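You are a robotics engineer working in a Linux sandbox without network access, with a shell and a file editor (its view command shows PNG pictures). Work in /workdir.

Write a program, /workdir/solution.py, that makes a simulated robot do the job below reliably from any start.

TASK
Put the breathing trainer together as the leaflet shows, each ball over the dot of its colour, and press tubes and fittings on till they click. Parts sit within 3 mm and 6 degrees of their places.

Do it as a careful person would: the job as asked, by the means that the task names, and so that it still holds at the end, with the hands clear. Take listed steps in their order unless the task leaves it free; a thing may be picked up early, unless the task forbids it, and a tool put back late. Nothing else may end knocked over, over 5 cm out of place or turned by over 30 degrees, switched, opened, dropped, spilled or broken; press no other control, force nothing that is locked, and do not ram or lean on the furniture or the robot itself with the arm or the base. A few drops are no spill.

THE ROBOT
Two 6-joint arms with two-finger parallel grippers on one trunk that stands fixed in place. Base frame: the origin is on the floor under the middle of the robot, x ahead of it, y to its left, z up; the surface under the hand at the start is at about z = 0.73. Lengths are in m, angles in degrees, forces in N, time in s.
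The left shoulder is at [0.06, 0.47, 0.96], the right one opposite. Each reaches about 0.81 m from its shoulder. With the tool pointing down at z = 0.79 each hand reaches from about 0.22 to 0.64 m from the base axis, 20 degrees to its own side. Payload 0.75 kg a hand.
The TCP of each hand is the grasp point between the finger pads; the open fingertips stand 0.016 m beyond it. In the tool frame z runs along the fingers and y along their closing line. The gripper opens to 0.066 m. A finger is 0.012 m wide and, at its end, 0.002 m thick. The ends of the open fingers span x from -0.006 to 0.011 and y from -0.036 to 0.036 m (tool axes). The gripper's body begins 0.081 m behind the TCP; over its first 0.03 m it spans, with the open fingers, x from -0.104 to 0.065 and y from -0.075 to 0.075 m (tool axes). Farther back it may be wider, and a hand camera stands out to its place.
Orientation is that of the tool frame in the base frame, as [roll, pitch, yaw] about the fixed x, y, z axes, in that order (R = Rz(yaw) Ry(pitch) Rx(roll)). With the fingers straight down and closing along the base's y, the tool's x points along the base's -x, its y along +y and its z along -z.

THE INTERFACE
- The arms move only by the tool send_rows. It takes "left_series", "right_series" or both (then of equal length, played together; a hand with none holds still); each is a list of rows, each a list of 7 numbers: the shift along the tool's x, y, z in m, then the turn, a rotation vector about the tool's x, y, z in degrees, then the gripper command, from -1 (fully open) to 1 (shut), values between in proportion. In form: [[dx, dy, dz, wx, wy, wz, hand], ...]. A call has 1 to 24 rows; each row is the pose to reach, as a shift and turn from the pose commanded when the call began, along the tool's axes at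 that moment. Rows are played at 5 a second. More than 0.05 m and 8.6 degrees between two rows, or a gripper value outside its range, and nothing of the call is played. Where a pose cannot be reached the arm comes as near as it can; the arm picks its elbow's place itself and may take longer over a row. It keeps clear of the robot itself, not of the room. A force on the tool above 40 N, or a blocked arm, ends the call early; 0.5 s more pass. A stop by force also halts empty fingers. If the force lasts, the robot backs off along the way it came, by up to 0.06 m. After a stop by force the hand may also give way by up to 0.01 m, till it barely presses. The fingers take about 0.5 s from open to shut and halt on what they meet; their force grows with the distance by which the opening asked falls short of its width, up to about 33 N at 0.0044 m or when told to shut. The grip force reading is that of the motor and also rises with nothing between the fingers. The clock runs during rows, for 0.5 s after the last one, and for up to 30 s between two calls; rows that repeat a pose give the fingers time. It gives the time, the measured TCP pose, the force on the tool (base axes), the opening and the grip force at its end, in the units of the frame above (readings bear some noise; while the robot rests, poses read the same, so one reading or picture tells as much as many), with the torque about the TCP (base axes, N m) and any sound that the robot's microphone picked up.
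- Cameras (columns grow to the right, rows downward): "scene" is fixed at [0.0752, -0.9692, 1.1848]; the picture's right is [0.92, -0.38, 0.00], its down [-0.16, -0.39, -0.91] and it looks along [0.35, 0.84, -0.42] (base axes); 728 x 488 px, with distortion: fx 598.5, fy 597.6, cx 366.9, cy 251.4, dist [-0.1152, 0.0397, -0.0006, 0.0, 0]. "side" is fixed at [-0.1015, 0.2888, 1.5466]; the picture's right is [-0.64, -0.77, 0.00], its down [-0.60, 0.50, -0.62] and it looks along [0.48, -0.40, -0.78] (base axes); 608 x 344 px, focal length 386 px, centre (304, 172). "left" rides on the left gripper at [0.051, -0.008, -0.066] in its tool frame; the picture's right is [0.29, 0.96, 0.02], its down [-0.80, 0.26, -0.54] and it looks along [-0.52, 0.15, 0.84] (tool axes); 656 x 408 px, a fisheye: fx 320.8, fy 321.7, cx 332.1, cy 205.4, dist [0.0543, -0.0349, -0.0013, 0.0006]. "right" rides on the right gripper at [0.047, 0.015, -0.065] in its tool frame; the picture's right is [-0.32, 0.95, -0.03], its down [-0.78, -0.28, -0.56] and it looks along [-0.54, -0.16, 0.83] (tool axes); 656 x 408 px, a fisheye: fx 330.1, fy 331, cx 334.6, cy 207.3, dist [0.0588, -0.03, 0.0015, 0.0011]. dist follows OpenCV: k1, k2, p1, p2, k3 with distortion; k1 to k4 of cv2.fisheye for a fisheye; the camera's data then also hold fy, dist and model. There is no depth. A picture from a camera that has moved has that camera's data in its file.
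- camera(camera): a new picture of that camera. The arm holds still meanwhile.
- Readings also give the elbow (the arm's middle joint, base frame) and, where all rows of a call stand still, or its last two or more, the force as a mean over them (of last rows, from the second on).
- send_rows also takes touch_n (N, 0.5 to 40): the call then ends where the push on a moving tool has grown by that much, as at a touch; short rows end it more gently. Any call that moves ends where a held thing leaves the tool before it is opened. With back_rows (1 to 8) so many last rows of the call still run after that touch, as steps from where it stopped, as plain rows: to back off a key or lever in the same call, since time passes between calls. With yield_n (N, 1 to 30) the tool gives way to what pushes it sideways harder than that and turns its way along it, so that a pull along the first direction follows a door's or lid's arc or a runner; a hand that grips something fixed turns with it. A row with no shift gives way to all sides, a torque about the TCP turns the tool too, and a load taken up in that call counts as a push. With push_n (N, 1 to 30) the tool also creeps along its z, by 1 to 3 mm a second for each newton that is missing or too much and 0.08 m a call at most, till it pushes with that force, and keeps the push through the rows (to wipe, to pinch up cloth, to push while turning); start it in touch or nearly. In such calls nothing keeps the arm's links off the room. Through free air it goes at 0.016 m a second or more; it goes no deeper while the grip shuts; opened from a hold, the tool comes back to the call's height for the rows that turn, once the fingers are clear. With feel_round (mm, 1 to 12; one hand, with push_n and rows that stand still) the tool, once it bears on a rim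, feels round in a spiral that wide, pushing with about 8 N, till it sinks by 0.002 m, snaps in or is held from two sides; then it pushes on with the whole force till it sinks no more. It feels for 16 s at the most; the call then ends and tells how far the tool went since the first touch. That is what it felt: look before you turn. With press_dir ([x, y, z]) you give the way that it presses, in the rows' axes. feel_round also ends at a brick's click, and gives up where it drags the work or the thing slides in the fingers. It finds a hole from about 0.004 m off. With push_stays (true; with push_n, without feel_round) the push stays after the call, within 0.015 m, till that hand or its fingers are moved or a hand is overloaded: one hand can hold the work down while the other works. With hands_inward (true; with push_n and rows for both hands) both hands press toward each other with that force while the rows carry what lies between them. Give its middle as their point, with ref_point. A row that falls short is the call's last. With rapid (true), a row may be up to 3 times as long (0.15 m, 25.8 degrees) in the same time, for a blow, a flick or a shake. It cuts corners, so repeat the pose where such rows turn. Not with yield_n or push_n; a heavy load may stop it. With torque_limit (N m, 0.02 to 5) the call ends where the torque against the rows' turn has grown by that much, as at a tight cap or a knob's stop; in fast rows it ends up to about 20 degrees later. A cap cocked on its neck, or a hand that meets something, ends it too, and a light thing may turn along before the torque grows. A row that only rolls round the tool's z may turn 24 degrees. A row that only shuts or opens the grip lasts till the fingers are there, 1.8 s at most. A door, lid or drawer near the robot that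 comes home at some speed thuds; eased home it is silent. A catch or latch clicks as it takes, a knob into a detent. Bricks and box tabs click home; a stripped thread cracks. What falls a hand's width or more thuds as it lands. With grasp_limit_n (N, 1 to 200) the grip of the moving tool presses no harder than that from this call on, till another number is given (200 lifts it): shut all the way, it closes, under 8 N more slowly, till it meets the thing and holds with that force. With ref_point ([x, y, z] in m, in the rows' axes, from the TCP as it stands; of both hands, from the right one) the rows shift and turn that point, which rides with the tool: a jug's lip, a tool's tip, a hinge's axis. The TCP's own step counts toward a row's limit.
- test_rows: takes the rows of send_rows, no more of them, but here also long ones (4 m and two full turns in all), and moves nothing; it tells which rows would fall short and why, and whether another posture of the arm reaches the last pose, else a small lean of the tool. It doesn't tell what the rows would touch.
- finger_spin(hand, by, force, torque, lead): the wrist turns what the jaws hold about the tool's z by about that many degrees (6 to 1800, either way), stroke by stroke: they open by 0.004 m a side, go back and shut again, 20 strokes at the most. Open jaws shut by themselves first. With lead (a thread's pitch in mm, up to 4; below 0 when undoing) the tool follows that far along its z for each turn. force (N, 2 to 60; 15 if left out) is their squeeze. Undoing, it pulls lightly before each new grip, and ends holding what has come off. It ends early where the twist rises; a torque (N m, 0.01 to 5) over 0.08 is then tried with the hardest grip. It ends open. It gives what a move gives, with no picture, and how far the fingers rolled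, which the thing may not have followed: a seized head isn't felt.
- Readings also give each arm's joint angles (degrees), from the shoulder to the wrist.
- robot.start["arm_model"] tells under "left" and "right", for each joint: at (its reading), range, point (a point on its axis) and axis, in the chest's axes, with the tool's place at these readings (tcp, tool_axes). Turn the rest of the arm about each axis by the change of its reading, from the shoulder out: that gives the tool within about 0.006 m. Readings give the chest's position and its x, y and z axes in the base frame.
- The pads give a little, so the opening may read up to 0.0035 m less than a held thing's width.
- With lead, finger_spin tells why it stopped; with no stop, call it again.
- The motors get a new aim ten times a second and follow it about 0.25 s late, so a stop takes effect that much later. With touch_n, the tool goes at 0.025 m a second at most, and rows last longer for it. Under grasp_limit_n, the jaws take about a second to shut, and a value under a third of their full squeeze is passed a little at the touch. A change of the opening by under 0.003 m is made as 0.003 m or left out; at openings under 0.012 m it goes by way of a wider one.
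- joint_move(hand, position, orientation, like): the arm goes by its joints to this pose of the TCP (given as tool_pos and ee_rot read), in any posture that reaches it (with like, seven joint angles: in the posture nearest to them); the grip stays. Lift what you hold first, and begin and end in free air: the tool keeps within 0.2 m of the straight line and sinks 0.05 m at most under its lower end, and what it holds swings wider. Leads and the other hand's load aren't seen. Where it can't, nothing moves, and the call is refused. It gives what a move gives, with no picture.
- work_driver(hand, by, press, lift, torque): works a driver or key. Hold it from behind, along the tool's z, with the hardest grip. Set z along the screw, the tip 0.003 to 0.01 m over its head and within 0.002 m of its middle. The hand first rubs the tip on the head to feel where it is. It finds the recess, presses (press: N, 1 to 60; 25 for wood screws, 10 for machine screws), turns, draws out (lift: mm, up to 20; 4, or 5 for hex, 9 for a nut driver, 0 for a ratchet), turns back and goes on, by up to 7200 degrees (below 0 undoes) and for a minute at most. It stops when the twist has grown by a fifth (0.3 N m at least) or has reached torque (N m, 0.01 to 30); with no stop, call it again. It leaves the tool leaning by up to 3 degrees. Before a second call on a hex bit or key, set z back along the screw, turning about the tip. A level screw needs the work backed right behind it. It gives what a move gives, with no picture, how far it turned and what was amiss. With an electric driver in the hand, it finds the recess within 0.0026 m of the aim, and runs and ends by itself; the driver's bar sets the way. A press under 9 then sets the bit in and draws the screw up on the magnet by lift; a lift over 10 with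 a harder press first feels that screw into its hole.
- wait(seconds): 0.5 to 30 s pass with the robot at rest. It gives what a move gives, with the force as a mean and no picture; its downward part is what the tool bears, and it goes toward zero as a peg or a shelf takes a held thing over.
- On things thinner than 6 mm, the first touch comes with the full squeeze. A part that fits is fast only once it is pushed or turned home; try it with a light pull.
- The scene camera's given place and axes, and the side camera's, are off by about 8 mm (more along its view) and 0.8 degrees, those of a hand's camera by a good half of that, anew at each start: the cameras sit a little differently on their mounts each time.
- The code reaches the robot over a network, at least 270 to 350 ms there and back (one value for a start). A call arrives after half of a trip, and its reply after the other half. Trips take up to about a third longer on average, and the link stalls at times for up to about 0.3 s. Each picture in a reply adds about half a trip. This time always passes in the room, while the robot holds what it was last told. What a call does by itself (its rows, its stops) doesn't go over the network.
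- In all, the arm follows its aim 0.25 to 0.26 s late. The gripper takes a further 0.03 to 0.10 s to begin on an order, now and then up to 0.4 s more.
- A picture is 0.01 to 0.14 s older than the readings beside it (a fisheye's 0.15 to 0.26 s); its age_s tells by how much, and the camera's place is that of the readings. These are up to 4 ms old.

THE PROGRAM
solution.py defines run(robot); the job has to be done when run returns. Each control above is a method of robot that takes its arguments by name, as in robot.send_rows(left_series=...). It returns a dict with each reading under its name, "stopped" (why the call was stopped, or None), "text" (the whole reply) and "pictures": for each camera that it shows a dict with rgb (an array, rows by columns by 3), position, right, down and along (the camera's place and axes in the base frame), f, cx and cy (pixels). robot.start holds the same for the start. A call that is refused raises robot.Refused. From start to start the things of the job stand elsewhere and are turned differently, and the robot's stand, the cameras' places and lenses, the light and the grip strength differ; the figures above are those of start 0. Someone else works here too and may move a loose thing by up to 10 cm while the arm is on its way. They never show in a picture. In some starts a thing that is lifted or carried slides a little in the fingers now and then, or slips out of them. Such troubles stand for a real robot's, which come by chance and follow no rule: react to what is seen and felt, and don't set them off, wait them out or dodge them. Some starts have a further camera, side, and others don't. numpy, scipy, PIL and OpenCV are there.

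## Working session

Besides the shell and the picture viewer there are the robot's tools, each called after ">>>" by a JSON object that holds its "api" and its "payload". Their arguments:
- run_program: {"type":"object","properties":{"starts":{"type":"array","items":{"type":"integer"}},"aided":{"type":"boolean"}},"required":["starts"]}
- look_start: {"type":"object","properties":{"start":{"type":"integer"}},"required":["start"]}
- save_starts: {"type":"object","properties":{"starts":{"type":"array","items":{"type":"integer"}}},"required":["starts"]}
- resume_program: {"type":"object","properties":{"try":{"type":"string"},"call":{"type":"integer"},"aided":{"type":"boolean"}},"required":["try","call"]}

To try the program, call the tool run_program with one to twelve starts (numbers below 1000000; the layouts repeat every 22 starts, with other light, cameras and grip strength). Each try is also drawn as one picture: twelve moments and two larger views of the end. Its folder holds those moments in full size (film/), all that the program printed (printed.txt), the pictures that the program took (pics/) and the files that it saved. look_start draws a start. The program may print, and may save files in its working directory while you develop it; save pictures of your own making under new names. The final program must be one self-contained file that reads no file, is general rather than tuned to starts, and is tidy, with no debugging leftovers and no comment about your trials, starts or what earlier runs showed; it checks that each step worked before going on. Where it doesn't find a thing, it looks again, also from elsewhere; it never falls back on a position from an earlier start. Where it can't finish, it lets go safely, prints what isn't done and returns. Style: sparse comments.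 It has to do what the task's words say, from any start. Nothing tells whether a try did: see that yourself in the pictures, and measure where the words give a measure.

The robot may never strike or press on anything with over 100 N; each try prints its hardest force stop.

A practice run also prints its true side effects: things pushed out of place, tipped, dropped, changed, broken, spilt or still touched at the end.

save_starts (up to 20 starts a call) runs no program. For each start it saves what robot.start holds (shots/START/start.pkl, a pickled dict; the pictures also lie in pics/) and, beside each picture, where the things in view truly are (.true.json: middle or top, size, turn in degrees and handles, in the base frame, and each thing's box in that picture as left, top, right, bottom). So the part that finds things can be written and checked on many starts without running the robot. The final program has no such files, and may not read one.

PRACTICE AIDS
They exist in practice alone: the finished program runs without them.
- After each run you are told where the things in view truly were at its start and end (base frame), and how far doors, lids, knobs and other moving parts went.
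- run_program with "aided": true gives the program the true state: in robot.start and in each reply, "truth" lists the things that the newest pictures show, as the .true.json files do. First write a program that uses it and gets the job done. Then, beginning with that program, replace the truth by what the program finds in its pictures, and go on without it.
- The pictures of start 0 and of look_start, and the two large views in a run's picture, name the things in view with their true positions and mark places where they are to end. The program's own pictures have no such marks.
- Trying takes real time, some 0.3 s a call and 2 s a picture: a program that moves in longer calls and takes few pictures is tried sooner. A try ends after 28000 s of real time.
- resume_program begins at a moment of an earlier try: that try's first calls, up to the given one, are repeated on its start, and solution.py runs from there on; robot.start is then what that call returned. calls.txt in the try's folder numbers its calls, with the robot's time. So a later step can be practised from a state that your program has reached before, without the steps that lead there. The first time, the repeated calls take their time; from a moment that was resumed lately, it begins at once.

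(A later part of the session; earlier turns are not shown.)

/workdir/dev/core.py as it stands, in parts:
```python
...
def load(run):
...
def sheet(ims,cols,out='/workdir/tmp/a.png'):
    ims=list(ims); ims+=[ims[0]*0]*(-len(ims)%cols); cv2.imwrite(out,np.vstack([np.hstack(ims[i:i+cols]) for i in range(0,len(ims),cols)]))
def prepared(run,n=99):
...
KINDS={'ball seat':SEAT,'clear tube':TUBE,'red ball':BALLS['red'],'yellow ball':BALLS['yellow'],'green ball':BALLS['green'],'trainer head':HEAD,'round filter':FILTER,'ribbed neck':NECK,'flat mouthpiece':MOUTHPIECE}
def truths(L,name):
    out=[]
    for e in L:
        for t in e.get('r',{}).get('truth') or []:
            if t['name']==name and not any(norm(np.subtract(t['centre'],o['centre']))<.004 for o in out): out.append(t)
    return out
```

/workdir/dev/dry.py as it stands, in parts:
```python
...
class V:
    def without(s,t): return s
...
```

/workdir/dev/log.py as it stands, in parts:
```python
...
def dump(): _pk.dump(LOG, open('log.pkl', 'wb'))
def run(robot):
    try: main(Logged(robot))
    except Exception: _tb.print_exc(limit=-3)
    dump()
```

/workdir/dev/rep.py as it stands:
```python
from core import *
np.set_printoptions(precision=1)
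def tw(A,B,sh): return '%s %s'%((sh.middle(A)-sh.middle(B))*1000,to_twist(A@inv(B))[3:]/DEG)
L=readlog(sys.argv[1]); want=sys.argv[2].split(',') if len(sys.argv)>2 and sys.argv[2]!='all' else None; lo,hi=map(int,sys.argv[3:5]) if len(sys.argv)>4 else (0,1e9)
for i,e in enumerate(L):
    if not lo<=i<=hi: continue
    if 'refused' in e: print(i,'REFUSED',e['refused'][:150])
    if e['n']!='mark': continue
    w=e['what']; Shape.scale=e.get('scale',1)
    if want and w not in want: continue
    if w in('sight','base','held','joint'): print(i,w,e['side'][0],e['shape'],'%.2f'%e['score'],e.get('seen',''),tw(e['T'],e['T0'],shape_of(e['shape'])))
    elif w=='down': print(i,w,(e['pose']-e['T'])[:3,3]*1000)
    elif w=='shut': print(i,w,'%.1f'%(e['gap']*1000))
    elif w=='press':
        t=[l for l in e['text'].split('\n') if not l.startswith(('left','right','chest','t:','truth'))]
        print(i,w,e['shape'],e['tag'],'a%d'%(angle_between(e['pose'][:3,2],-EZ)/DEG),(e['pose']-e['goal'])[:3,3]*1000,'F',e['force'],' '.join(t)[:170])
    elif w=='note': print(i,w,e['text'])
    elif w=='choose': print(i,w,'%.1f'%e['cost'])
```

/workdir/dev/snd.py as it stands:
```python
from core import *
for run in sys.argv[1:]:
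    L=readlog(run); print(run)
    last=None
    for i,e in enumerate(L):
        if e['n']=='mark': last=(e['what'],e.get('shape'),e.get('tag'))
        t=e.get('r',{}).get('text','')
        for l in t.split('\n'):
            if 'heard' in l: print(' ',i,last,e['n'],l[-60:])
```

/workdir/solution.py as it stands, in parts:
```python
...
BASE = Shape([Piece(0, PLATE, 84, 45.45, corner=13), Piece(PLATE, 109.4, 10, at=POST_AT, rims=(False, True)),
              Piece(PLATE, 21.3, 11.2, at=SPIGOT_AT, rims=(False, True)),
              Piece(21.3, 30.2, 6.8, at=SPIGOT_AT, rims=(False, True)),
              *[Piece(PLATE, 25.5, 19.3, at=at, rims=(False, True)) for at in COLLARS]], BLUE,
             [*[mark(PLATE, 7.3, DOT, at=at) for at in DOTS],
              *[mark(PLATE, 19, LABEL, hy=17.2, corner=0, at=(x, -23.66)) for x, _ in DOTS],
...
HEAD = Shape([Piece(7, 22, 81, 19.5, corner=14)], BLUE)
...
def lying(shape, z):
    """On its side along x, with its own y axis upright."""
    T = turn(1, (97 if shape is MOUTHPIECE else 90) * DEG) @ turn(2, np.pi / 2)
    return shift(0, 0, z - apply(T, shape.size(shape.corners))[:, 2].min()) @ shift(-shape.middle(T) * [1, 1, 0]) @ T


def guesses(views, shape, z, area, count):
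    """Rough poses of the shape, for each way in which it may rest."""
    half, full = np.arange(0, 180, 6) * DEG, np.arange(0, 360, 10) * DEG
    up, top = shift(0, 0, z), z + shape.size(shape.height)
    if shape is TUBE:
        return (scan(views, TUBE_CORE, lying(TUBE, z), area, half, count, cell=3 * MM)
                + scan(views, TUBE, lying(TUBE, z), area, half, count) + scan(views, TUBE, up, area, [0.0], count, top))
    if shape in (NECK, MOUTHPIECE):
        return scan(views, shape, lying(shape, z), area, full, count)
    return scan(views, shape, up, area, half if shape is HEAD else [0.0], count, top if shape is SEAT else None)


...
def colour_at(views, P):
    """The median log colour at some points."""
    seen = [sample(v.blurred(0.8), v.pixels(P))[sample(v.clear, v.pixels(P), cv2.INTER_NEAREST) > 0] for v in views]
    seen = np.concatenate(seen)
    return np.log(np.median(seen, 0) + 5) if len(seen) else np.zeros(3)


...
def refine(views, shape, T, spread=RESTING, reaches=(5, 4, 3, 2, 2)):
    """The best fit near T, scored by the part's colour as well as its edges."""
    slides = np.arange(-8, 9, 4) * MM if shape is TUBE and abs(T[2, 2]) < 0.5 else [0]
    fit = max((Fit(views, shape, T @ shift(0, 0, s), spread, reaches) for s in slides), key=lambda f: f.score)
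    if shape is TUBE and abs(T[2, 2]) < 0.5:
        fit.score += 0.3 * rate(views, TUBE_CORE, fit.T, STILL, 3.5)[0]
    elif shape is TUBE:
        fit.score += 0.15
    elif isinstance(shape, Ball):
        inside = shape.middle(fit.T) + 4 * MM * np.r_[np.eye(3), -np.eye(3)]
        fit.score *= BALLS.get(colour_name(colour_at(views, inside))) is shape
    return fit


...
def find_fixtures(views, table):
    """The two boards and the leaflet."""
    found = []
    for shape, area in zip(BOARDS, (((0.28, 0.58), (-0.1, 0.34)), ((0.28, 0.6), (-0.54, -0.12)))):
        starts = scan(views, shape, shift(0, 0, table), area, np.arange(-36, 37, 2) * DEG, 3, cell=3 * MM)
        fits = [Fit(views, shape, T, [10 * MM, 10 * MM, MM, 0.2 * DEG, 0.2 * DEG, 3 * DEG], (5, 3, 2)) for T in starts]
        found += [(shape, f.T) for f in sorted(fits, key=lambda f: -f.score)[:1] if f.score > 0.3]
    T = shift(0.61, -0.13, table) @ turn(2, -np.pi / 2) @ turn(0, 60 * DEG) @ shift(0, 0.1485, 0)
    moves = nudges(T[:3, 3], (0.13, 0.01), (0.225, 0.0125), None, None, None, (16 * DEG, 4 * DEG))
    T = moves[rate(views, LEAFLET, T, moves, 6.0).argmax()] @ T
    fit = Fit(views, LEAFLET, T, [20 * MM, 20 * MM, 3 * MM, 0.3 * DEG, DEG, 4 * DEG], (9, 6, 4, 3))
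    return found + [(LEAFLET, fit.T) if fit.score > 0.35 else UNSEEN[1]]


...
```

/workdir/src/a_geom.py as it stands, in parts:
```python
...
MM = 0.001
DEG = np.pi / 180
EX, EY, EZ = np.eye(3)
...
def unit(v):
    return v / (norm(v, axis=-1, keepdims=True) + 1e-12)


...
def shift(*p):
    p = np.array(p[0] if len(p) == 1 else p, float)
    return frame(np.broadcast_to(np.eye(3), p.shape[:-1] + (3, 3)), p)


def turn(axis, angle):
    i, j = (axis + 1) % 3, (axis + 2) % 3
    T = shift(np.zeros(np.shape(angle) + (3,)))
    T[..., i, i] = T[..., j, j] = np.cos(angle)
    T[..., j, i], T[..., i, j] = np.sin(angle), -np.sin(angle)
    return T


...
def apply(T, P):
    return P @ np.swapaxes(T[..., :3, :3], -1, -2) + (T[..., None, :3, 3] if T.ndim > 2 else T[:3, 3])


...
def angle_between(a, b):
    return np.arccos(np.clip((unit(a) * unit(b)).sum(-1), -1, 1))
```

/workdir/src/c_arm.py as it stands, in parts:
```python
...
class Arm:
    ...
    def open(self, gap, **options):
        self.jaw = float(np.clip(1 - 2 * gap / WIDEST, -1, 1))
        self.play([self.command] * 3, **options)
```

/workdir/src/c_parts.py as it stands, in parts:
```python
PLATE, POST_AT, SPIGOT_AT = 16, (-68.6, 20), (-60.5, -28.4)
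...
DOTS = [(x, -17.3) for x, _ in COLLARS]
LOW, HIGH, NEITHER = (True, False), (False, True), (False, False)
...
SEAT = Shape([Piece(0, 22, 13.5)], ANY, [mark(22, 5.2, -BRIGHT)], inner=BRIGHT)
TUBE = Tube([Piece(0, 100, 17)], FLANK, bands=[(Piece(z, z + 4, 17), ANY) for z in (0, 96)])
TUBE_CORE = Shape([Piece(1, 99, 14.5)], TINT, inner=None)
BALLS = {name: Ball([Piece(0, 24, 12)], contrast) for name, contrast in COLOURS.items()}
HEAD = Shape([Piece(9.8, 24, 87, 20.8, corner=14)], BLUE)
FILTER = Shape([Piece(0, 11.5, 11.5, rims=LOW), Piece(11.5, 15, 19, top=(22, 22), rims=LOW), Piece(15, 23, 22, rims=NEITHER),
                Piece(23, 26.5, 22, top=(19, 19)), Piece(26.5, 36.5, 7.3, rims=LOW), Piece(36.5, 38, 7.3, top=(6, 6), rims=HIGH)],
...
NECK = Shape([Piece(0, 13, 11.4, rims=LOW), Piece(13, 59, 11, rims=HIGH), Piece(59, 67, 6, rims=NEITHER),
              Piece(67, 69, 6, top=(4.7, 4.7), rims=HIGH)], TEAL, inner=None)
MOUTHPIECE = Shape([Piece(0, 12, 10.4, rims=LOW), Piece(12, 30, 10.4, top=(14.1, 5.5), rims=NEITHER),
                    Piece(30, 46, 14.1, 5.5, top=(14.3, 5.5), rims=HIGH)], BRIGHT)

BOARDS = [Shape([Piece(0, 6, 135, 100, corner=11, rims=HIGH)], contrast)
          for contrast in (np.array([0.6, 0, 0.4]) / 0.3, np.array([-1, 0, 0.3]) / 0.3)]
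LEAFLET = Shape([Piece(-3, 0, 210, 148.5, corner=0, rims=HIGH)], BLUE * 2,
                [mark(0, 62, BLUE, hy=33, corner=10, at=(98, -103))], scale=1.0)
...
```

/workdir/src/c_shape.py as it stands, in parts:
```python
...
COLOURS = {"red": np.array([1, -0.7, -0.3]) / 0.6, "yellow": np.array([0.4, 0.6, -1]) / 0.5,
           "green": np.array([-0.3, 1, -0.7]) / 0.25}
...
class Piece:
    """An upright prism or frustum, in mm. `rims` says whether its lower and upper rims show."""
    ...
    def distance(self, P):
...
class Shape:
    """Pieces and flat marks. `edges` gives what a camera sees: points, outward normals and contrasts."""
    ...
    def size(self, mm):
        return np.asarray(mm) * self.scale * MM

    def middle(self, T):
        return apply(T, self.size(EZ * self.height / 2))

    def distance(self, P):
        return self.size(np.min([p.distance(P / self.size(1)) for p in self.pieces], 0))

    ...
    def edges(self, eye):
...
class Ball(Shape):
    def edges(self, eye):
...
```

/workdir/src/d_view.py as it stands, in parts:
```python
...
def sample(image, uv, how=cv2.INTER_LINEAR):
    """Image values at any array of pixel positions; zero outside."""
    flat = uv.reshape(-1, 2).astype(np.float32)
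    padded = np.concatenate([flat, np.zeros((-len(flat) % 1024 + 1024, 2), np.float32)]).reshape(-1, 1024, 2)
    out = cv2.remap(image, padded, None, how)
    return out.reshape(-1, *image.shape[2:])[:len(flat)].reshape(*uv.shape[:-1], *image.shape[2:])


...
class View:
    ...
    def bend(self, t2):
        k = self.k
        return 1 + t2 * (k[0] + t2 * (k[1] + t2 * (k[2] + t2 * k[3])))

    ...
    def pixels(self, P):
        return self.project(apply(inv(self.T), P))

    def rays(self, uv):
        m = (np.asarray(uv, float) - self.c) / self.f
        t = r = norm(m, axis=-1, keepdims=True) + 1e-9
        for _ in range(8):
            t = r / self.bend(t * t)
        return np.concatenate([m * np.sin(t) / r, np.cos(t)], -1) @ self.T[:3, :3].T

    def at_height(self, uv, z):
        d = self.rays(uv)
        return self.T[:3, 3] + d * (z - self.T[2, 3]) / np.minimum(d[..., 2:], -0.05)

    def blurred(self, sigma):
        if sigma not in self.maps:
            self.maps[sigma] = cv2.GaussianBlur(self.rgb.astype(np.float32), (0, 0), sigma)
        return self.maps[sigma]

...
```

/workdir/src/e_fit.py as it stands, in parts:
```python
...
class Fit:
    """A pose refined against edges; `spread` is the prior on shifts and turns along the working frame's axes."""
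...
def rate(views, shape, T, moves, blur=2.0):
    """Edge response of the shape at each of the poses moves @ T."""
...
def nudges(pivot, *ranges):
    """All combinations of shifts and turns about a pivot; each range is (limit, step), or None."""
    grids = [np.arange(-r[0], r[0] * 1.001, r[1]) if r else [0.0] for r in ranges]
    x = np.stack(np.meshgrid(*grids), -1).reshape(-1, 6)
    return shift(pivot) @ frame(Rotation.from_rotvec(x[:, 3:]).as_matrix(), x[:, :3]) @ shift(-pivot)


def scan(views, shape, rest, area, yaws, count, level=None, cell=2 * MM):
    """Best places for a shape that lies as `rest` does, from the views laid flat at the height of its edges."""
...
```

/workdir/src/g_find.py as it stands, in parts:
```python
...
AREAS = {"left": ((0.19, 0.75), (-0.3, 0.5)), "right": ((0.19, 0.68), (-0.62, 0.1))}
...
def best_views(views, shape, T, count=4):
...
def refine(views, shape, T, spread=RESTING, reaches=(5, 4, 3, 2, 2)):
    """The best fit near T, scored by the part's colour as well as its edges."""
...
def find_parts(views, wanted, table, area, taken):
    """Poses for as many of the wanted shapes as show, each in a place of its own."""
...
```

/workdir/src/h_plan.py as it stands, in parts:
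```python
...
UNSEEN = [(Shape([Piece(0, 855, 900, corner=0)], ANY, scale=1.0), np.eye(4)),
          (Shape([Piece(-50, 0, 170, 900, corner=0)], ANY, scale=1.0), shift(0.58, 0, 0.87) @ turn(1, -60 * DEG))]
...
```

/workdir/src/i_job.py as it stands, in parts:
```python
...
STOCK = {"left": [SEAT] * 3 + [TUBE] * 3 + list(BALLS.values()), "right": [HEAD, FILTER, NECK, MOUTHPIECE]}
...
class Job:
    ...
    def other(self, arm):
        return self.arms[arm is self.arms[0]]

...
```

View /workdir/start0/pics/000_scene.png

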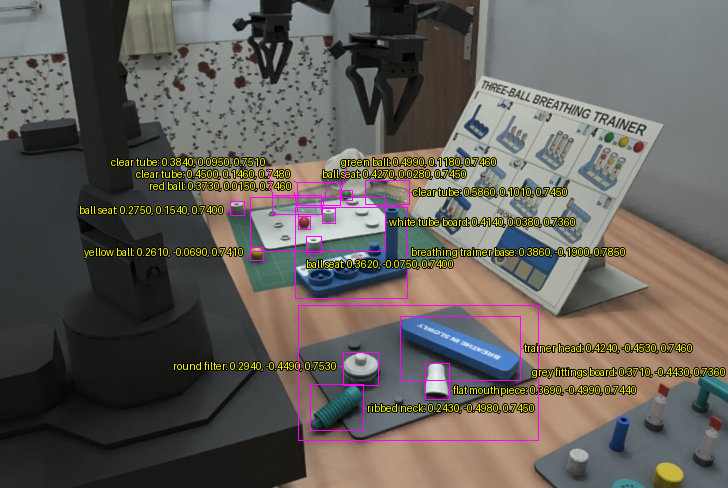

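```bash
cd /workdir && ls runs/012_start115 | head; ls runs/012_start115/mine | wc -l; ls runs/009_start110; cat dev/lay.py | head -30; cat dev/t10.py; cat dev/t6.py; python -c "
import json;d=json.load(open('shots/0/pics/000_scene.true.json'));print(json.dumps(d)[:5000])"; df -h /workdir | tail -1
```

```text
calls.txt
film
film.png
log.pkl
mine
pics
printed.txt
solution.py
146
cal.pkl
calls.txt
film.png
log.pkl
printed.txt
solution.py
from v0 import *
import glob
def truth(s):
    out=[]
    for f in glob.glob('../shots/%d/pics/*.true.json'%s):
        d=json.load(open(f)); d=d if isinstance(d,list) else [v for v in d.values() if isinstance(v,list)][0]
        for t in d:
            if not any(o['name']==t['name'] and o['centre']==t['centre'] for o in out): out.append(t)
    return out
if __name__=='__main__':
  ims=[]; K=330
  for s in range(22):
    im=np.full((int(.62*K),int(1.15*K),3),255,'u1'); px=lambda p:(int((.5-p[1])*K),int((.78-p[0])*K))
    for y in(.47,-.47): cv2.circle(im,px((.06,y)),int(.585*K),(200,200,200),1)
    for t in sorted([t for t in truth(s) if 'size' in t],key=lambda t:-t['size'][0]*t['size'][1]):
        n=t['name']; sz=np.array(t['size']); a=np.radians(t['yaw'])
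        if t.get('tilt',0)>60: sz=sz[[2,1,0]]; a+=0
        col=(200,80,0) if 'base' in n else (255,160,60) if 'head' in n else (190,190,190) if 'board' in n else (0,0,255) if 'ball' in n and 'seat' not in n else (0,0,0) if 'seat' in n else (200,0,200) if 'clear tube' in n else (120,160,0) if any(k in n for k in('neck','mouth','filter')) else (0,180,220)
        R=np.array([[np.cos(a),-np.sin(a)],[np.sin(a),np.cos(a)]]); P=np.array([[1,1],[1,-1],[-1,-1],[-1,1]])*sz[:2]/2@R.T+t['centre'][:2]
        cv2.polylines(im,[np.array([px(p) for p in P])],True,col,1+('base' in n))
    cv2.putText(im,str(s),(3,14),0,.5,(0,0,0)); cv2.rectangle(im,(0,0),im.shape[1::-1],(0,0,0)); ims.append(im)
  ims+=[ims[0]*0]*3
  cv2.imwrite('../tmp/a.png',np.vstack([np.hstack(ims[i*5:i*5+5]) for i in range(5)]))
from core import *
from multiprocessing import Pool
cv2.setNumThreads(1)
def flat(vs,T,hx,hy,z,res):
    g=np.stack(np.broadcast_arrays(np.arange(-hx,hx,res)+res/2,-np.arange(-hy,hy,res)[:,None]-res/2,z),-1); P=apply(T,BASE.size(g)); t=0; W=1e-9
    for v in vs:
        uv=v.pixels(P); w=(sample(v.clear,uv,0)*(unit(v.T[:3,3]-P)[...,2].clip(0)**4/norm(v.T[:3,3]-P,axis=-1))**6)[...,None]; t=t+w*sample(v.rgb,uv); W=W+w
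    return (t/W)[...,::-1].astype('u1')
def one(run):
    arms,views,L,table,B=prepared(run); vs=[v.without([(BASE,B)]) for v in views]; F=find_fixtures(vs,table)
    ims=[flat(vs,T,140,105,12,1.) for s,T in F[:-1]]
    return np.vstack((ims*2)[:2])
R=Pool(2).map(one,['009_start%d'%s for s in range(110,120)])
sheet(R,5)
from core import *
from multiprocessing import Pool
cv2.setNumThreads(1)
if 't' in sys.argv[1]: TUBE.bands=[(b,TINT) for b,_ in TUBE.bands]
if 'b' in sys.argv[1]: TUBE.bands=TUBE.bands+[(b,TINT) for b,_ in TUBE.bands]
def one(run):
    arms,views,L,table,B=prepared(run); vs=[v.without([(BASE,B)]) for v in views if v.arm.side=='left']; tr=truths(L,'clear tube'); t0=time.time(); R=[]
    for T in guesses(vs,TUBE,table+BOARD/2,AREAS['left'],12):
        near=best_views(vs,TUBE,T)
        if not near: continue
        f=refine(near,TUBE,T); d=[norm(TUBE.middle(f.T)-t['centre']) for t in tr]
        R.append((f.score,min(d),int(np.argmin(d)),f,near[0]))
    out=run[-3:]; ims=[]; R.sort(key=lambda r:-r[0])
    for i,t in enumerate(tr):
        m=[r for r in R if r[2]==i and r[1]<.03]
        out+=' | %2d '%t['tilt']+('%d e%.0f'%(100*m[0][0],m[0][1]*1000) if m else 'MISS')
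        if m and m[0][0]<.6: ims.append(draw(m[0][4],[(TUBE,m[0][3].T)],2,260))
    ims+=[draw(r[4],[(TUBE,r[3].T)],2,260) for r in [r for r in R if r[1]>.05][:2] if r[0]>.43]
    return out+' || '+' '.join('%d%s'%(100*r[0],'LS'[int(r[3].T[2,2]>.7)]) for r in [r for r in R if r[1]>.05][:3])+' t%.0f'%(time.time()-t0),ims
R=Pool(2).map(one,['009_start%d'%s for s in range(110,121)])
for r in R: print(r[0])
sheet([i for r in R for i in r[1]][:24],6)
{"time_s": 0.0, "things": [{"name": "breathing trainer base", "centre": [0.386, -0.19, 0.785], "size": [0.168, 0.091, 0.11], "yaw": -176.0, "tilt": 0, "foot_top_z": [0.73, 0.839], "box": [295, 207, 407, 298]}, {"name": "ball seat", "centre": [0.427, 0.028, 0.745], "size": [0.025, 0.025, 0.02], "yaw": 6.0, "tilt": 0, "foot_top_z": [0.735, 0.756], "box": [322, 208, 335, 223]}, {"name": "red ball", "centre": [0.373, 0.015, 0.746], "size": [0.022, 0.022, 0.022], "yaw": -85.0, "tilt": 0, "foot_top_z": [0.735, 0.758], "box": [298, 216, 310, 229]}, {"name": "ball seat", "centre": [0.275, 0.154, 0.74], "size": [0.025, 0.025, 0.02], "yaw": -77.0, "tilt": 0, "foot_top_z": [0.73, 0.75], "box": [230, 201, 244, 215]}, {"name": "yellow ball", "centre": [0.261, -0.069, 0.741], "size": [0.022, 0.022, 0.022], "yaw": 150.0, "tilt": 0, "foot_top_z": [0.73, 0.752], "box": [250, 247, 263, 260]}, {"name": "ball seat", "centre": [0.362, -0.075, 0.74], "size": [0.025, 0.025, 0.02], "yaw": -167.0, "tilt": 0, "foot_top_z": [0.73, 0.75], "box": [306, 236, 321, 253]}, {"name": "green ball", "centre": [0.499, 0.118, 0.746], "size": [0.022, 0.022, 0.022], "yaw": 168.0, "tilt": 0, "foot_top_z": [0.735, 0.758], "box": [341, 190, 352, 200]}, {"name": "clear tube", "centre": [0.45, 0.146, 0.748], "size": [0.032, 0.032, 0.093], "yaw": -24.0, "tilt": 86, "foot_top_z":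 [0.729, 0.768], "box": [297, 182, 340, 205]}, {"name": "clear tube", "centre": [0.384, 0.095, 0.751], "size": [0.032, 0.032, 0.093], "yaw": -126.0, "tilt": 90, "foot_top_z": [0.732, 0.77], "box": [272, 195, 321, 214]}, {"name": "clear tube", "centre": [0.586, 0.101, 0.745], "size": [0.032, 0.032, 0.093], "yaw": -60.0, "tilt": 90, "foot_top_z": [0.73, 0.761], "box": [365, 180, 409, 204]}, {"name": "trainer head", "centre": [0.424, -0.453, 0.746], "size": [0.162, 0.039, 0.022], "yaw": 118.0, "tilt": 0, "foot_top_z": [0.735, 0.758], "box": [400, 316, 520, 380]}, {"name": "round filter", "centre": [0.294, -0.449, 0.753], "size": [0.041, 0.041, 0.035], "yaw": 65.0, "tilt": 0, "foot_top_z": [0.735, 0.771], "box": [343, 352, 378, 385]}, {"name": "ribbed neck", "centre": [0.243, -0.498, 0.745], "size": [0.021, 0.021, 0.064], "yaw": -163.0, "tilt": 104, "foot_top_z": [0.727, 0.763], "box": [310, 384, 363, 430]}, {"name": "flat mouthpiece", "centre": [0.369, -0.499, 0.744], "size": [0.027, 0.02, 0.043], "yaw": -28.0, "tilt": 97, "foot_top_z": [0.73, 0.757], "box": [425, 363, 449, 399]}, {"name": "white tube board", "centre": [0.414, 0.038, 0.736], "size": [0.186, 0.251, 0.013], "yaw": -94.0, "tilt": 0, "foot_top_z": [0.73, 0.743], "box": [250, 197, 385, 251]}, {"name": "grey fittings board", "centre": [0.371, -0.443, 0.736], "size": [0.186, 0.251, 0.012], "yaw": -88.0, "tilt": 0, "foot_top_z": [0.73, 0.742], "box": [298, 305, 538, 440]}]}
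/dev/vda        252G  2.1G   80G   3% /
```

```bash
cd /workdir/dev && python rep.py 012_start115 joint,note,choose | head -60; cat ../runs/012_start115/printed.txt | head; tail -2 ../runs/012_start115/calls.txt | cut -c1-200
```

```text
87 choose 0.5
111 joint l SEAT 0.52 77 [-0.2 -0.4 -0.7] [ 0.5  0.9 -0. ]
120 joint l SEAT 0.56 75 [ 0.1 -0.6 -0.8] [ 0.5  0.2 -0. ]
144 joint l SEAT 0.26 75 [ 0.4  0.5 -0.4] [-0.  -0.2  0. ]
155 choose 0.5
179 joint l SEAT 0.53 83 [ 0.5 -0.5 -0.7] [-0.4  0.4  0. ]
188 joint l SEAT 0.57 83 [ 0.3 -0.3 -0.5] [ 0.2 -0.3 -0. ]
210 joint l SEAT 0.27 77 [-1.2  0.5  1. ] [-0.1 -0.5  0. ]
221 choose 0.5
245 note the base is no longer there
260 joint l SEAT 0.58 79 [-0.2  0.2 -1. ] [-0.1 -0.4  0. ]
269 joint l SEAT 0.56 79 [-0.   0.1 -0.3] [-0.1 -0.1  0. ]
291 joint l SEAT 0.15 78 [ 0.5  0.6 -0.9] [-0.1  0.2 -0. ]
302 choose 1.2
327 joint l TUBE 0.42 241 [-1.7 -0.5 -2.1] [ 0.5 -0.3  0. ]
336 joint l TUBE 0.38 255 [ 0.1  0.  -0.1] [ 0.2 -0.1  0. ]
358 joint l TUBE 0.30 123 [2.4 1.7 0.5] [ 0.8 -0.  -0. ]
369 choose 1.3
395 joint l TUBE 0.39 240 [-0.1  0.2 -0.1] [0.2 0.1 0. ]
404 joint l TUBE 0.36 246 [-0.3  0.  -0.2] [ 0.2  0.2 -0. ]
426 joint l TUBE 0.22 259 [-0.6 -1.   0.3] [ 0.3 -0.3  0. ]
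437 choose 1.4
464 joint l TUBE 0.36 242 [-0.5 -0.6 -0.5] [-0.   0.3  0. ]
473 joint l TUBE 0.36 251 [-0.5 -0.4 -0.5] [-0.   0.1  0. ]
495 joint l TUBE 0.27 264 [-1.1  0.   0.1] [-0.4  1.3 -0.1]
506 choose 0.8
533 joint l red 0.31 24 [-0.1  1.3  1.9] [-0.  0.  0.]
542 joint l red 0.44 32 [-0.6  0.9  1. ] [ 0. -0.  0.]
556 choose 0.5
581 joint l yellow 0.55 31 [ 0.  -0.1  1.8] [-0. -0.  0.]
590 joint l yellow 0.60 31 [-0.1 -0.  -0.1] [-0.  0.  0.]
604 choose 0.5
628 joint l green 0.45 26 [0. 0. 0.] [ 0. -0. -0.]
637 joint l green 0.46 23 [-0.  0.  0.] [-0.  0. -0.]
655 choose 0.8
680 joint r HEAD 0.55 131 [1.5 0.9 0.3] [-0.7 -0.4  0. ]
689 joint r HEAD 0.49 143 [-0.2  0.1 -0.3] [0.2 0.3 0.1]
709 joint r HEAD 0.57 140 [-0.3 -0.1 -0.1] [1.  0.7 0. ]
720 choose 0.1
745 joint r FILTER 0.24 116 [ 0.   0.5 -0.4] [ 0.5  0.2 -0. ]
754 joint r FILTER 0.17 119 [-0.   1.3 -1.2] [0.8 0.9 0. ]
775 joint r FILTER 0.24 115 [-0.  -0.1  0.1] [ 0.2 -0.4 -0. ]
786 choose 2.7
802 REFUSED it found no way there; nothing moved
803 REFUSED it found no way there; nothing moved
814 joint r NECK 0.36 38 [ 0.   0.6 -1.4] [ 0.5 -0.5 -0. ]
823 joint r NECK 0.34 80 [-0.3 -0.7 -0. ] [-1.2  1.   0. ]
843 joint r NECK 0.15 80 [-0.2  0.8 -0.1] [-0.1 -0.4 -0. ]
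854 choose inf
855 note no plan
871 choose inf
872 note no plan
['TUBE', 'SEAT', 'yellow', 'TUBE', 'red', 'TUBE', 'green', 'SEAT', 'SEAT', 'HEAD', 'NECK', 'MOUTHPIECE', 'FILTER'] 3
SEAT the base is no longer there
MOUTHPIECE no plan
MOUTHPIECE no plan
576 943.9 s wait
577 944.3 s camera
```

View /workdir/runs/012_start115/film.png

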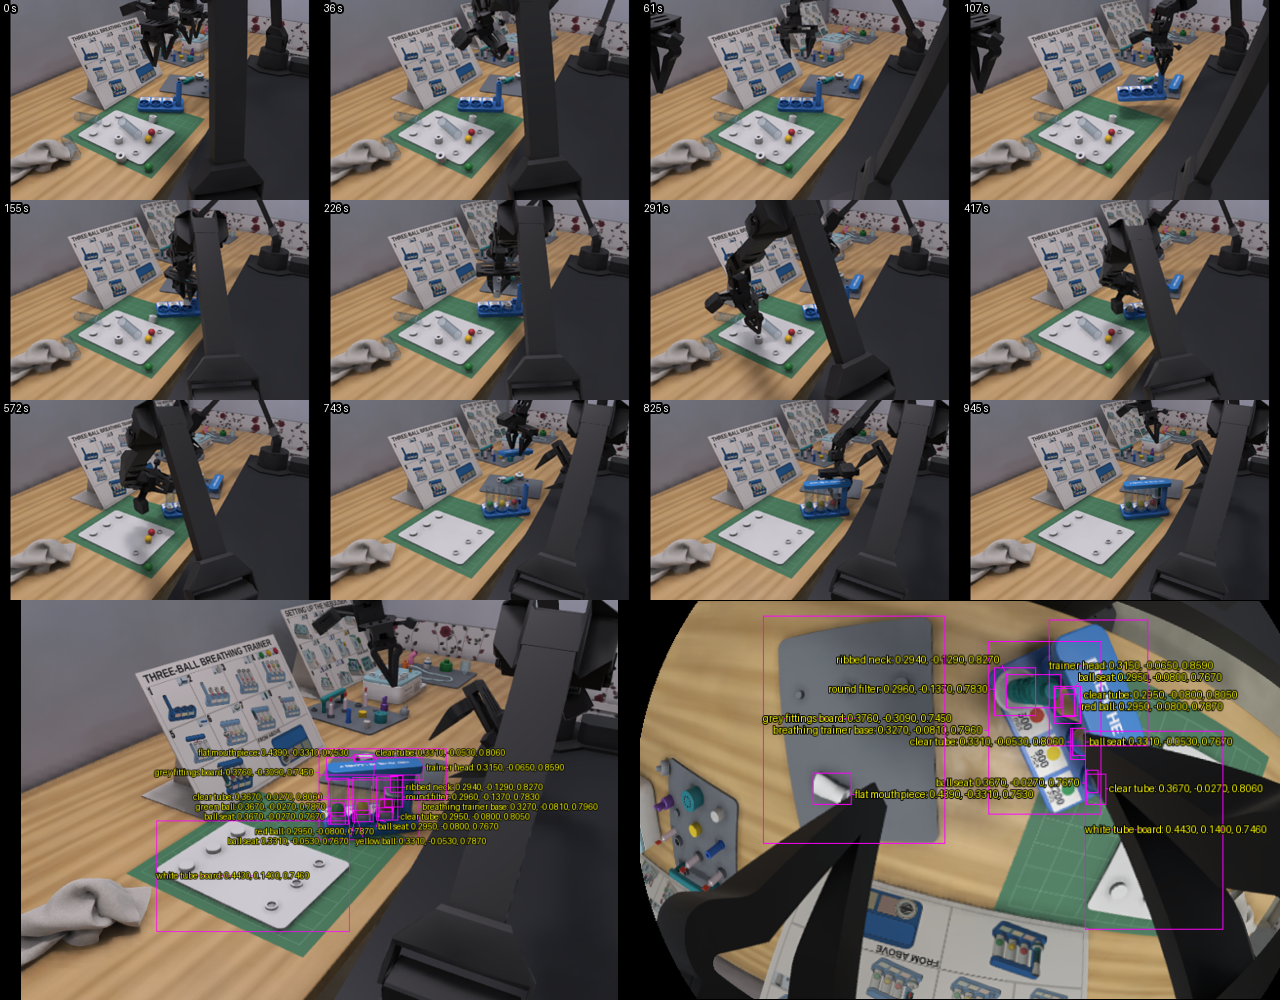

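```bash
cd /workdir/dev && python snd.py 012_start115 | head -8; cat > t11.py <<'E'
from core import *
from multiprocessing import Pool
cv2.setNumThreads(1)
def one(run):
    arms,views,L,table,B=prepared(run); vs=[v.without([(BASE,B)]) for v in views if v.arm.side=='right']
    t0=time.time(); F=find_parts(vs,STOCK['right'],table,AREAS['right'],[(BASE,B)]); out=run[-3:]; im=None
    for nm,sh in list(KINDS.items())[5:]:
        tr=truths(L,nm); m=[T for s,T in F if s is sh]
        if not m: out+=' | MISS'; continue
        T=m[0]; f=refine(best_views(vs,sh,T),sh,T); t=min(tr,key=lambda t:norm(sh.middle(T)-t['centre']))
        out+=' | %.2f %s t%d/%d'%(f.score,((sh.middle(T)-t['centre'])*1e3).round().astype(int),angle_between(T[:3,2],EZ)/DEG,t['tilt'])
        if sh is HEAD:
            if np.cos(t['yaw']*DEG-np.arctan2(T[1,0],T[0,0]))<0: T=T@turn(2,np.pi)
            v=best_views(vs,sh,T)[0]; T=refine([v],sh,T).T
            g=np.stack(np.broadcast_arrays(np.arange(-90,90,.25),-np.arange(-15,15,.25)[:,None],24.),-1)
            im=sample(v.rgb,v.pixels(apply(T,HEAD.size(g))),cv2.INTER_CUBIC)[...,::-1]
    return out+' t%.0f'%(time.time()-t0),im
R=Pool(2).map(one,['009_start%d'%s for s in range(110,121)])
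for r in R: print(r[0])
ims=[r[1] for r in R if r[1] is not None]; ims.append(np.mean(ims,0).astype('u1')); sheet(ims,2); pickle.dump(ims,open('/workdir/tmp/heads.pkl','wb'))
E
OMP_NUM_THREADS=1 python t11.py
```

```text
012_start115
  345 ('press', 'TUBE', 'push10') send_rows heard: snap
  762 ('press', 'FILTER', 'push10') send_rows heard: snap
110 | 0.75 [-3 -7 -2] t2/0 | 0.49 [-4 -4 -1] t2/0 | 0.67 [-4 -4 -1] t103/104 | 0.77 [-4 -5 -1] t94/97 t1
111 | 0.73 [ 2  4 -1] t0/0 | 0.51 [2 3 0] t1/0 | 0.79 [4 4 0] t96/97 | 0.81 [ 3  3 -1] t95/97 t1
112 | 0.59 [3 2 4] t1/0 | 0.52 [5 3 4] t1/0 | 0.73 [4 2 3] t90/90 | 0.77 [4 3 2] t97/97 t1
113 | 0.82 [ 3  1 -2] t1/0 | 0.47 [3 2 0] t2/0 | 0.74 [ 3  2 -1] t97/98 | 0.79 [2 2 1] t95/97 t1
114 | 0.64 [-3 -3 -4] t4/6 | 0.47 [-1 -1 -1] t3/0 | 0.63 [-2  0 -3] t91/91 | 0.75 [-3  0 -3] t104/106 t1
115 | 0.73 [-6  0 -3] t1/0 | 0.48 [-6 -1 -3] t0/0 | 0.68 [-5 -1 -2] t89/90 | 0.79 [-5 -2 -2] t96/97 t1
116 | 0.71 [-1  3  0] t4/4 | 0.49 [0 3 2] t1/0 | 0.75 [0 4 1] t90/90 | 0.70 [0 4 1] t97/97 t1
117 | 0.86 [ 1  1 -5] t0/0 | 0.56 [-1  0 -3] t1/0 | 0.74 [-2  0 -3] t89/90 | 0.81 [-2  0 -2] t97/97 t1
118 | 0.79 [ 0  0 -1] t0/0 | 0.49 [0 1 0] t2/0 | 0.76 [ 0  0 -1] t89/90 | 0.82 [0 0 0] t89/87 t1
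119 | 0.65 [ 3 -2 -1] t0/0 | 0.50 [ 3 -1  0] t1/0 | 0.61 [ 3 -1 -1] t89/90 | 0.67 [ 3 -1 -1] t96/97 t1
120 | 0.78 [-6 -4 -2] t0/0 | 0.48 [-5 -4 -1] t0/0 | 0.63 [-6 -4 -1] t89/90 | 0.81 [-5 -4 -2] t95/97 t1
```

View /workdir/tmp/a.png

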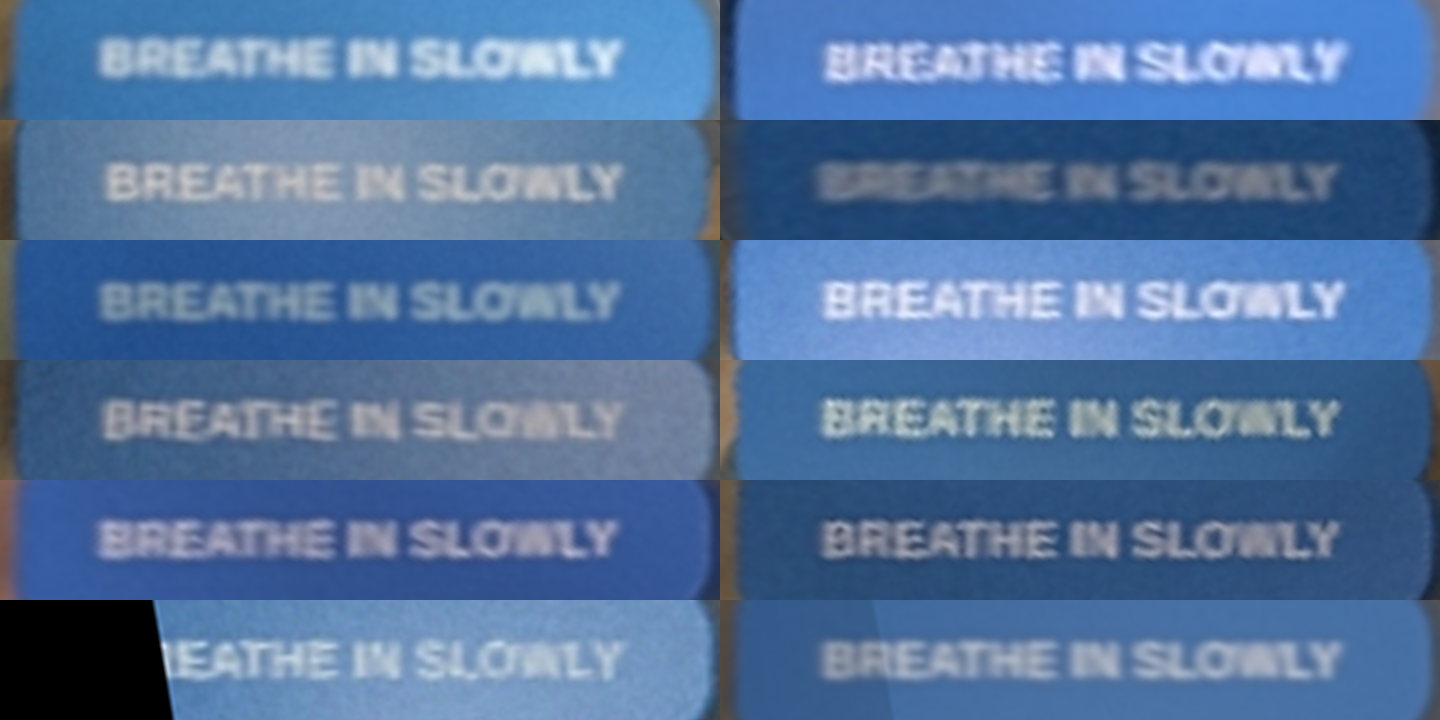

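```bash
cd /workdir && cp -r src src_old3 && cat > src/g_find.py <<'E'


# ---------------------------------------------------------------- finding the loose parts

BOARD = 5.5 * MM
RESTING = [15 * MM, 15 * MM, 2.5 * MM, 6 * DEG, 6 * DEG, 15 * DEG]
STILL = np.eye(4)[None]


def lying(shape, z):
    """On its side along x, with its own y axis upright."""
    T = turn(1, (97 if shape is MOUTHPIECE else 90) * DEG) @ turn(2, np.pi / 2)
    return shift(0, 0, z - apply(T, shape.size(shape.corners))[:, 2].min()) @ shift(-shape.middle(T) * [1, 1, 0]) @ T


def guesses(views, shape, z, area, count):
    """Rough poses of the shape, for each way in which it may rest."""
    half, full = np.arange(0, 180, 6) * DEG, np.arange(0, 360, 10) * DEG
    up, top = shift(0, 0, z), z + shape.size(shape.height)
    if shape is TUBE:
        return (scan(views, TUBE_CORE, lying(TUBE, z), area, half, count, cell=3 * MM)
                + scan(views, TUBE, lying(TUBE, z), area, half, count) + scan(views, TUBE, up, area, [0.0], count, top))
    if shape in (NECK, MOUTHPIECE):
        return scan(views, shape, lying(shape, z), area, full, count)
    return scan(views, shape, up, area, half if shape is HEAD else [0.0], count, top if shape is SEAT else None)


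def best_views(views, shape, T, count=4):
    def merit(view):
        eye = view.T[:3, 3] - shape.middle(T)
        return view.shows(apply(T, shape.size(shape.corners[::3]))).mean() ** 2 * unit(eye)[2] / norm(eye)
    ranked = sorted(((merit(v), k) for k, v in enumerate(views)), reverse=True)
    return [views[k] for m, k in ranked[:count] if m > 0.25 * ranked[0][0]]


def colour_at(views, P):
    """The median log colour at some points."""
    seen = np.concatenate([sample(v.blurred(0.8), v.pixels(P))[v.shows(P)] for v in views])
    return np.log(np.median(seen, 0) + 5) if len(seen) else np.zeros(3)


def colour_name(colour):
    r, g, b = colour
    if r - g > 0.6 and r - b > 0.5:
        return "red"
    if min(r, g) - b > 0.6 and abs(r - g) < 0.45:
        return "yellow"
    return "green" if g - r > 0.35 and g - b > 0.1 else None


def colour_order(views, spots):
    """The names of the three colours as they show at three spots."""
    colours = [colour_at(views, p + 2.5 * MM * np.r_[np.eye(3), -np.eye(3)] * [1, 1, 0]) for p in spots]
    return max(itertools.permutations(COLOURS), key=lambda names: sum(unit(COLOURS[n]) @ c for n, c in zip(names, colours)))


def refine(views, shape, T, spread=RESTING, reaches=(5, 4, 3, 2, 2)):
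    """The best fit near T, scored by the part's colour as well as its edges."""
    starts = [T]
    if shape is TUBE and abs(T[2, 2]) < 0.5:
        starts = T @ nudges(np.zeros(3), None, None, (8 * MM, 4 * MM), None, None, None)
    elif shape in (SEAT, FILTER) and T[2, 2] > 0.9:
        top = shape.size(0.7 * shape.height * EZ)
        round_ = turn(2, np.arange(0, 360, 60) * DEG)
        starts = [T, *(T @ shift(top) @ round_ @ turn(0, 17 * DEG) @ inv(round_) @ shift(-top))]
    fits = [Fit(views, shape, start, spread, reaches) for start in starts]
    fit = max(fits, key=lambda f: f.score - 0.2 * angle_between(f.T[:3, 2], T[:3, 2]))
    if shape is TUBE and abs(T[2, 2]) < 0.5:
        fit.score += 0.3 * rate(views, TUBE_CORE, fit.T, STILL, 3.5)[0]
    elif shape is TUBE:
        fit.score += 0.15
    elif isinstance(shape, Ball):
        inside = shape.middle(fit.T) + 4 * MM * np.r_[np.eye(3), -np.eye(3)]
        fit.score *= BALLS.get(colour_name(colour_at(views, inside))) is shape
    return fit


def legibility(views, T):
    """How well the lettering on the head reads if the head lies at T."""
    ink = np.zeros((32, 272), np.float32)
    for word, first, last in LETTERING:
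        glyphs = cv2.putText(np.zeros((80, 400), np.uint8), word, (10, 60), cv2.FONT_HERSHEY_SIMPLEX, 2, 255, 8)
        x, y, w, h = cv2.boundingRect(glyphs)
        ink[6:26, 136 + 2 * first:136 + 2 * last] = cv2.resize(glyphs[y:y + h, x:x + w], (2 * (last - first), 20))
    top = np.stack(np.broadcast_arrays(np.arange(-72, 72, 0.5), np.arange(11, -11, -0.5)[:, None], HEAD.height), -1)
    top = apply(T, HEAD.size(top))

    def detail(image):
        return cv2.GaussianBlur(image, (0, 0), 1.5) - cv2.GaussianBlur(image, (0, 0), 10, sigmaY=1.5)

    seen = [detail(sample(v.blurred(0.3)[..., 0], v.pixels(top))) * cv2.erode(np.float32(v.shows(top)), np.ones((5, 31)))
            for v in views]
    return sum(cv2.matchTemplate(image, detail(ink), cv2.TM_CCORR_NORMED).max() for image in seen)


def overlap(a, b):
    (shape, T), (other, pose) = a, b
    spine = apply(T, shape.size(np.outer(np.linspace(0.15, 0.85, 8) * shape.height, EZ)))
    return other.distance(apply(inv(pose), spine)).min() < 4 * MM


def find_parts(views, wanted, table, area, taken):
    """Poses for as many of the wanted shapes as show, each in a place of its own; the clear ones come last."""
    found, wanted = [], list(wanted)
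    for clear in (False, True):
        fits = []
        for shape in dict.fromkeys(s for s in wanted if (s is TUBE) == clear):
            for T in guesses(views, shape, table + BOARD / 2, area, 3 * wanted.count(shape) + 3):
                near = best_views(views, shape, T)
                if near:
                    fits.append((refine(near, shape, T), shape, near))
        for fit, shape, near in sorted(fits, key=lambda f: -f[0].score):
            if shape in wanted and fit.score > 0.38 and not any(overlap((shape, fit.T), other) for other in taken + found):
                wanted.remove(shape)
                ways = [fit.T, fit.T @ turn(2, np.pi)]
                found.append((shape, max(ways, key=lambda T: legibility(near, T)) if shape is HEAD else fit.T))
        views = [v.without([t for t in taken + found if t[0] is not TUBE]) for v in views]
    return found


def find_fixtures(views, table):
    """The two boards and the leaflet."""
    found = []
    for shape, area in zip(BOARDS, (((0.28, 0.58), (-0.1, 0.34)), ((0.28, 0.6), (-0.54, -0.12)))):
        plate = Shape(shape.pieces[:1], shape.contrast)
        starts = scan(views, plate, shift(0, 0, table), area, np.arange(-36, 37, 2) * DEG, 3, cell=3 * MM)
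        fits = [Fit(views, plate, T, [10 * MM, 10 * MM, MM, 0.2 * DEG, 0.2 * DEG, 3 * DEG], (5, 3, 2)) for T in starts]
        found += [(shape, f.T) for f in sorted(fits, key=lambda f: -f.score)[:1] if f.score > 0.3]
    T = shift(0.61, -0.13, table) @ turn(2, -np.pi / 2) @ turn(0, 60 * DEG) @ shift(0, 0.1485, 0)
    moves = nudges(T[:3, 3], (0.13, 0.01), (0.225, 0.0125), None, None, None, (16 * DEG, 4 * DEG))
    T = moves[rate(views, LEAFLET, T, moves, 6.0).argmax()] @ T
    fit = Fit(views, LEAFLET, T, [20 * MM, 20 * MM, 3 * MM, 0.3 * DEG, DEG, 4 * DEG], (9, 6, 4, 3))
    return found + [(LEAFLET, fit.T) if fit.score > 0.35 else UNSEEN[1]]
E
python - <<'E'
import re
p='/workdir/src/d_view.py'; s=open(p).read()
s=s.replace('''    def rays(self, uv):
        m = (np.asarray(uv, float) - self.c) / self.f
        t = r = norm(m, axis=-1, keepdims=True) + 1e-9
        for _ in range(8):
            t = r / self.bend(t * t)
        return np.concatenate([m * np.sin(t) / r, np.cos(t)], -1) @ self.T[:3, :3].T

    def at_height(self, uv, z):
        d = self.rays(uv)
        return self.T[:3, 3] + d * (z - self.T[2, 3]) / np.minimum(d[..., 2:], -0.05)
''','''    def shows(self, P):
        return sample(self.clear, self.pixels(P), cv2.INTER_NEAREST) > 0
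''')
open(p,'w').write(s)
p='/workdir/src/c_parts.py'; s=open(p).read()
s=s.replace('''FILTER = Shape''','''LETTERING = [("BREATHE", -65, -6), ("IN", -2, 10), ("SLOWLY", 14, 65)]
FILTER = Shape''',1)
s=s.replace('''BOARDS = [Shape([Piece(0, 6, 135, 100, corner=11, rims=HIGH)], contrast)
          for contrast in (np.array([0.6, 0, 0.4]) / 0.3, np.array([-1, 0, 0.3]) / 0.3)]
''','''SHEET = Piece(0, 6, 135, 100, corner=11, rims=HIGH)
BOARDS = [Shape([SHEET, *[Piece(6, z, r, at=(x, y)) for x, r, z in ((91, 14, 14), (-91, 9, 10)) for y in (-67, 0, 67)]],
                np.array([0.6, 0, 0.4]) / 0.3),
          Shape([SHEET, *[Piece(6, 13, 8, at=(-60, y)) for y in (-67, 0, 67)]], np.array([-1, 0, 0.3]) / 0.3)]
''')
open(p,'w').write(s)
E
cd dev; cat > t12.py <<'E'
from core import *
from multiprocessing import Pool
cv2.setNumThreads(1)
AREAS = {"left": ((0.19, 0.75), (-0.3, 0.5)), "right": ((0.19, 0.68), (-0.62, 0.1))}
def one(run):
    arms,views,L,table,B=prepared(run); vs=[v.without([(BASE,B)]) for v in views]; t0=time.time()
    X=find_fixtures(vs,table); vs=[v.without([t for t in X if t[0] is LEAFLET]) for v in vs]; F=[]
    for side in ('right','left'): F+=find_parts([v for v in vs if v.arm.side==side],STOCK[side],table,AREAS[side],[(BASE,B)]+F)
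    out=run[-3:]+' n%d'%len(F)
    for nm,sh in KINDS.items():
        tr=truths(L,nm); out+=' |'
        for T in [T for s,T in F if s is sh]:
            near=best_views([v for v in vs if (v.arm.side=='right')==(sh in STOCK['right'])],sh,T); f=refine(near,sh,T); t=min(tr,key=lambda t:norm(sh.middle(T)-t['centre'])); e=norm(sh.middle(T)-t['centre'])*1e3
            tilt=angle_between(T[:3,2],EZ)/DEG; dt=abs(tilt-t['tilt']) if sh is not TUBE else abs(abs(tilt-90)-abs(t['tilt']-90))
            out+=' %d'%(100*f.score)+('E%d'%e if e>11 else '')+('T%d/%d'%(tilt,t['tilt']) if (dt>5 or 10<t['tilt']<40) and not isinstance(sh,Ball) else '')
            if sh is HEAD: out+=' %s %.1f/%.1f'%(np.cos(t['yaw']*DEG-np.arctan2(T[1,0],T[0,0]))>0,legibility(near,T),legibility(near,T@turn(2,np.pi)))
    return out+' %s t%.0f'%(''.join(n[0] for n in colour_order(best_views(views,BASE,B),apply(B,BASE.size(np.c_[DOTS,[PLATE]*3])))),time.time()-t0)
for r in Pool(2).map(one,['009_start%d'%s for s in range(110,121)]): print(r)
E
OMP_NUM_THREADS=1 python t12.py; python -c "import cv2;print(cv2.__version__)"
```

```text
110 n13 | 80 74 61 | 80 71 67 | 69 | 77 | 66 | 74 True 2.3/0.4 | 49 | 67 | 76 ryg t12
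111 n13 | 63 63 62 | 71 65 61 | 72 | 78 | 68 | 72 True 2.1/0.5 | 51 | 79 | 81 ryg t12
112 n13 | 77T14/15 71 66 | 72 70 60 | 73 | 81 | 65 | 58 True 1.3/0.2 | 51 | 73 | 77 ryg t12
113 n13 | 74 66 65 | 82 55E213T5/90 54 | 79 | 73 | 65 | 82 True 2.2/0.2 | 47 | 73 | 78 ryg t12
114 n13 | 75 65 65 | 70 69 66 | 70 | 80 | 79 | 64 True 1.9/0.2 | 47 | 62 | 74 ryg t11
115 n13 | 74T15/16 62T13/15 58 | 76 76 64 | 64 | 70 | 63 | 72 True 2.7/0.4 | 47 | 68 | 79 ygr t12
116 n13 | 77 70 60 | 89 89 55 | 70 | 77 | 62 | 70 True 2.5/0.3 | 48 | 74 | 69 ryg t12
117 n13 | 69 68 62 | 66 62 44 | 72 | 70 | 80 | 85 True 2.6/0.5 | 57 | 74 | 80 ryg t12
118 n13 | 69 63 62 | 67 52 50 | 65 | 77 | 59 | 79 True 2.5/0.3 | 49 | 76 | 82 ryg t12
119 n13 | 72T15/17 65 62 | 67 63 63 | 68 | 68 | 73 | 65 True 2.3/0.3 | 49 | 61 | 66 ryg t12
120 n13 | 65 61 59 | 67 65 65 | 65 | 68 | 77 | 78 True 2.5/0.2 | 47 | 63 | 80 ryg t12
4.12.0
```

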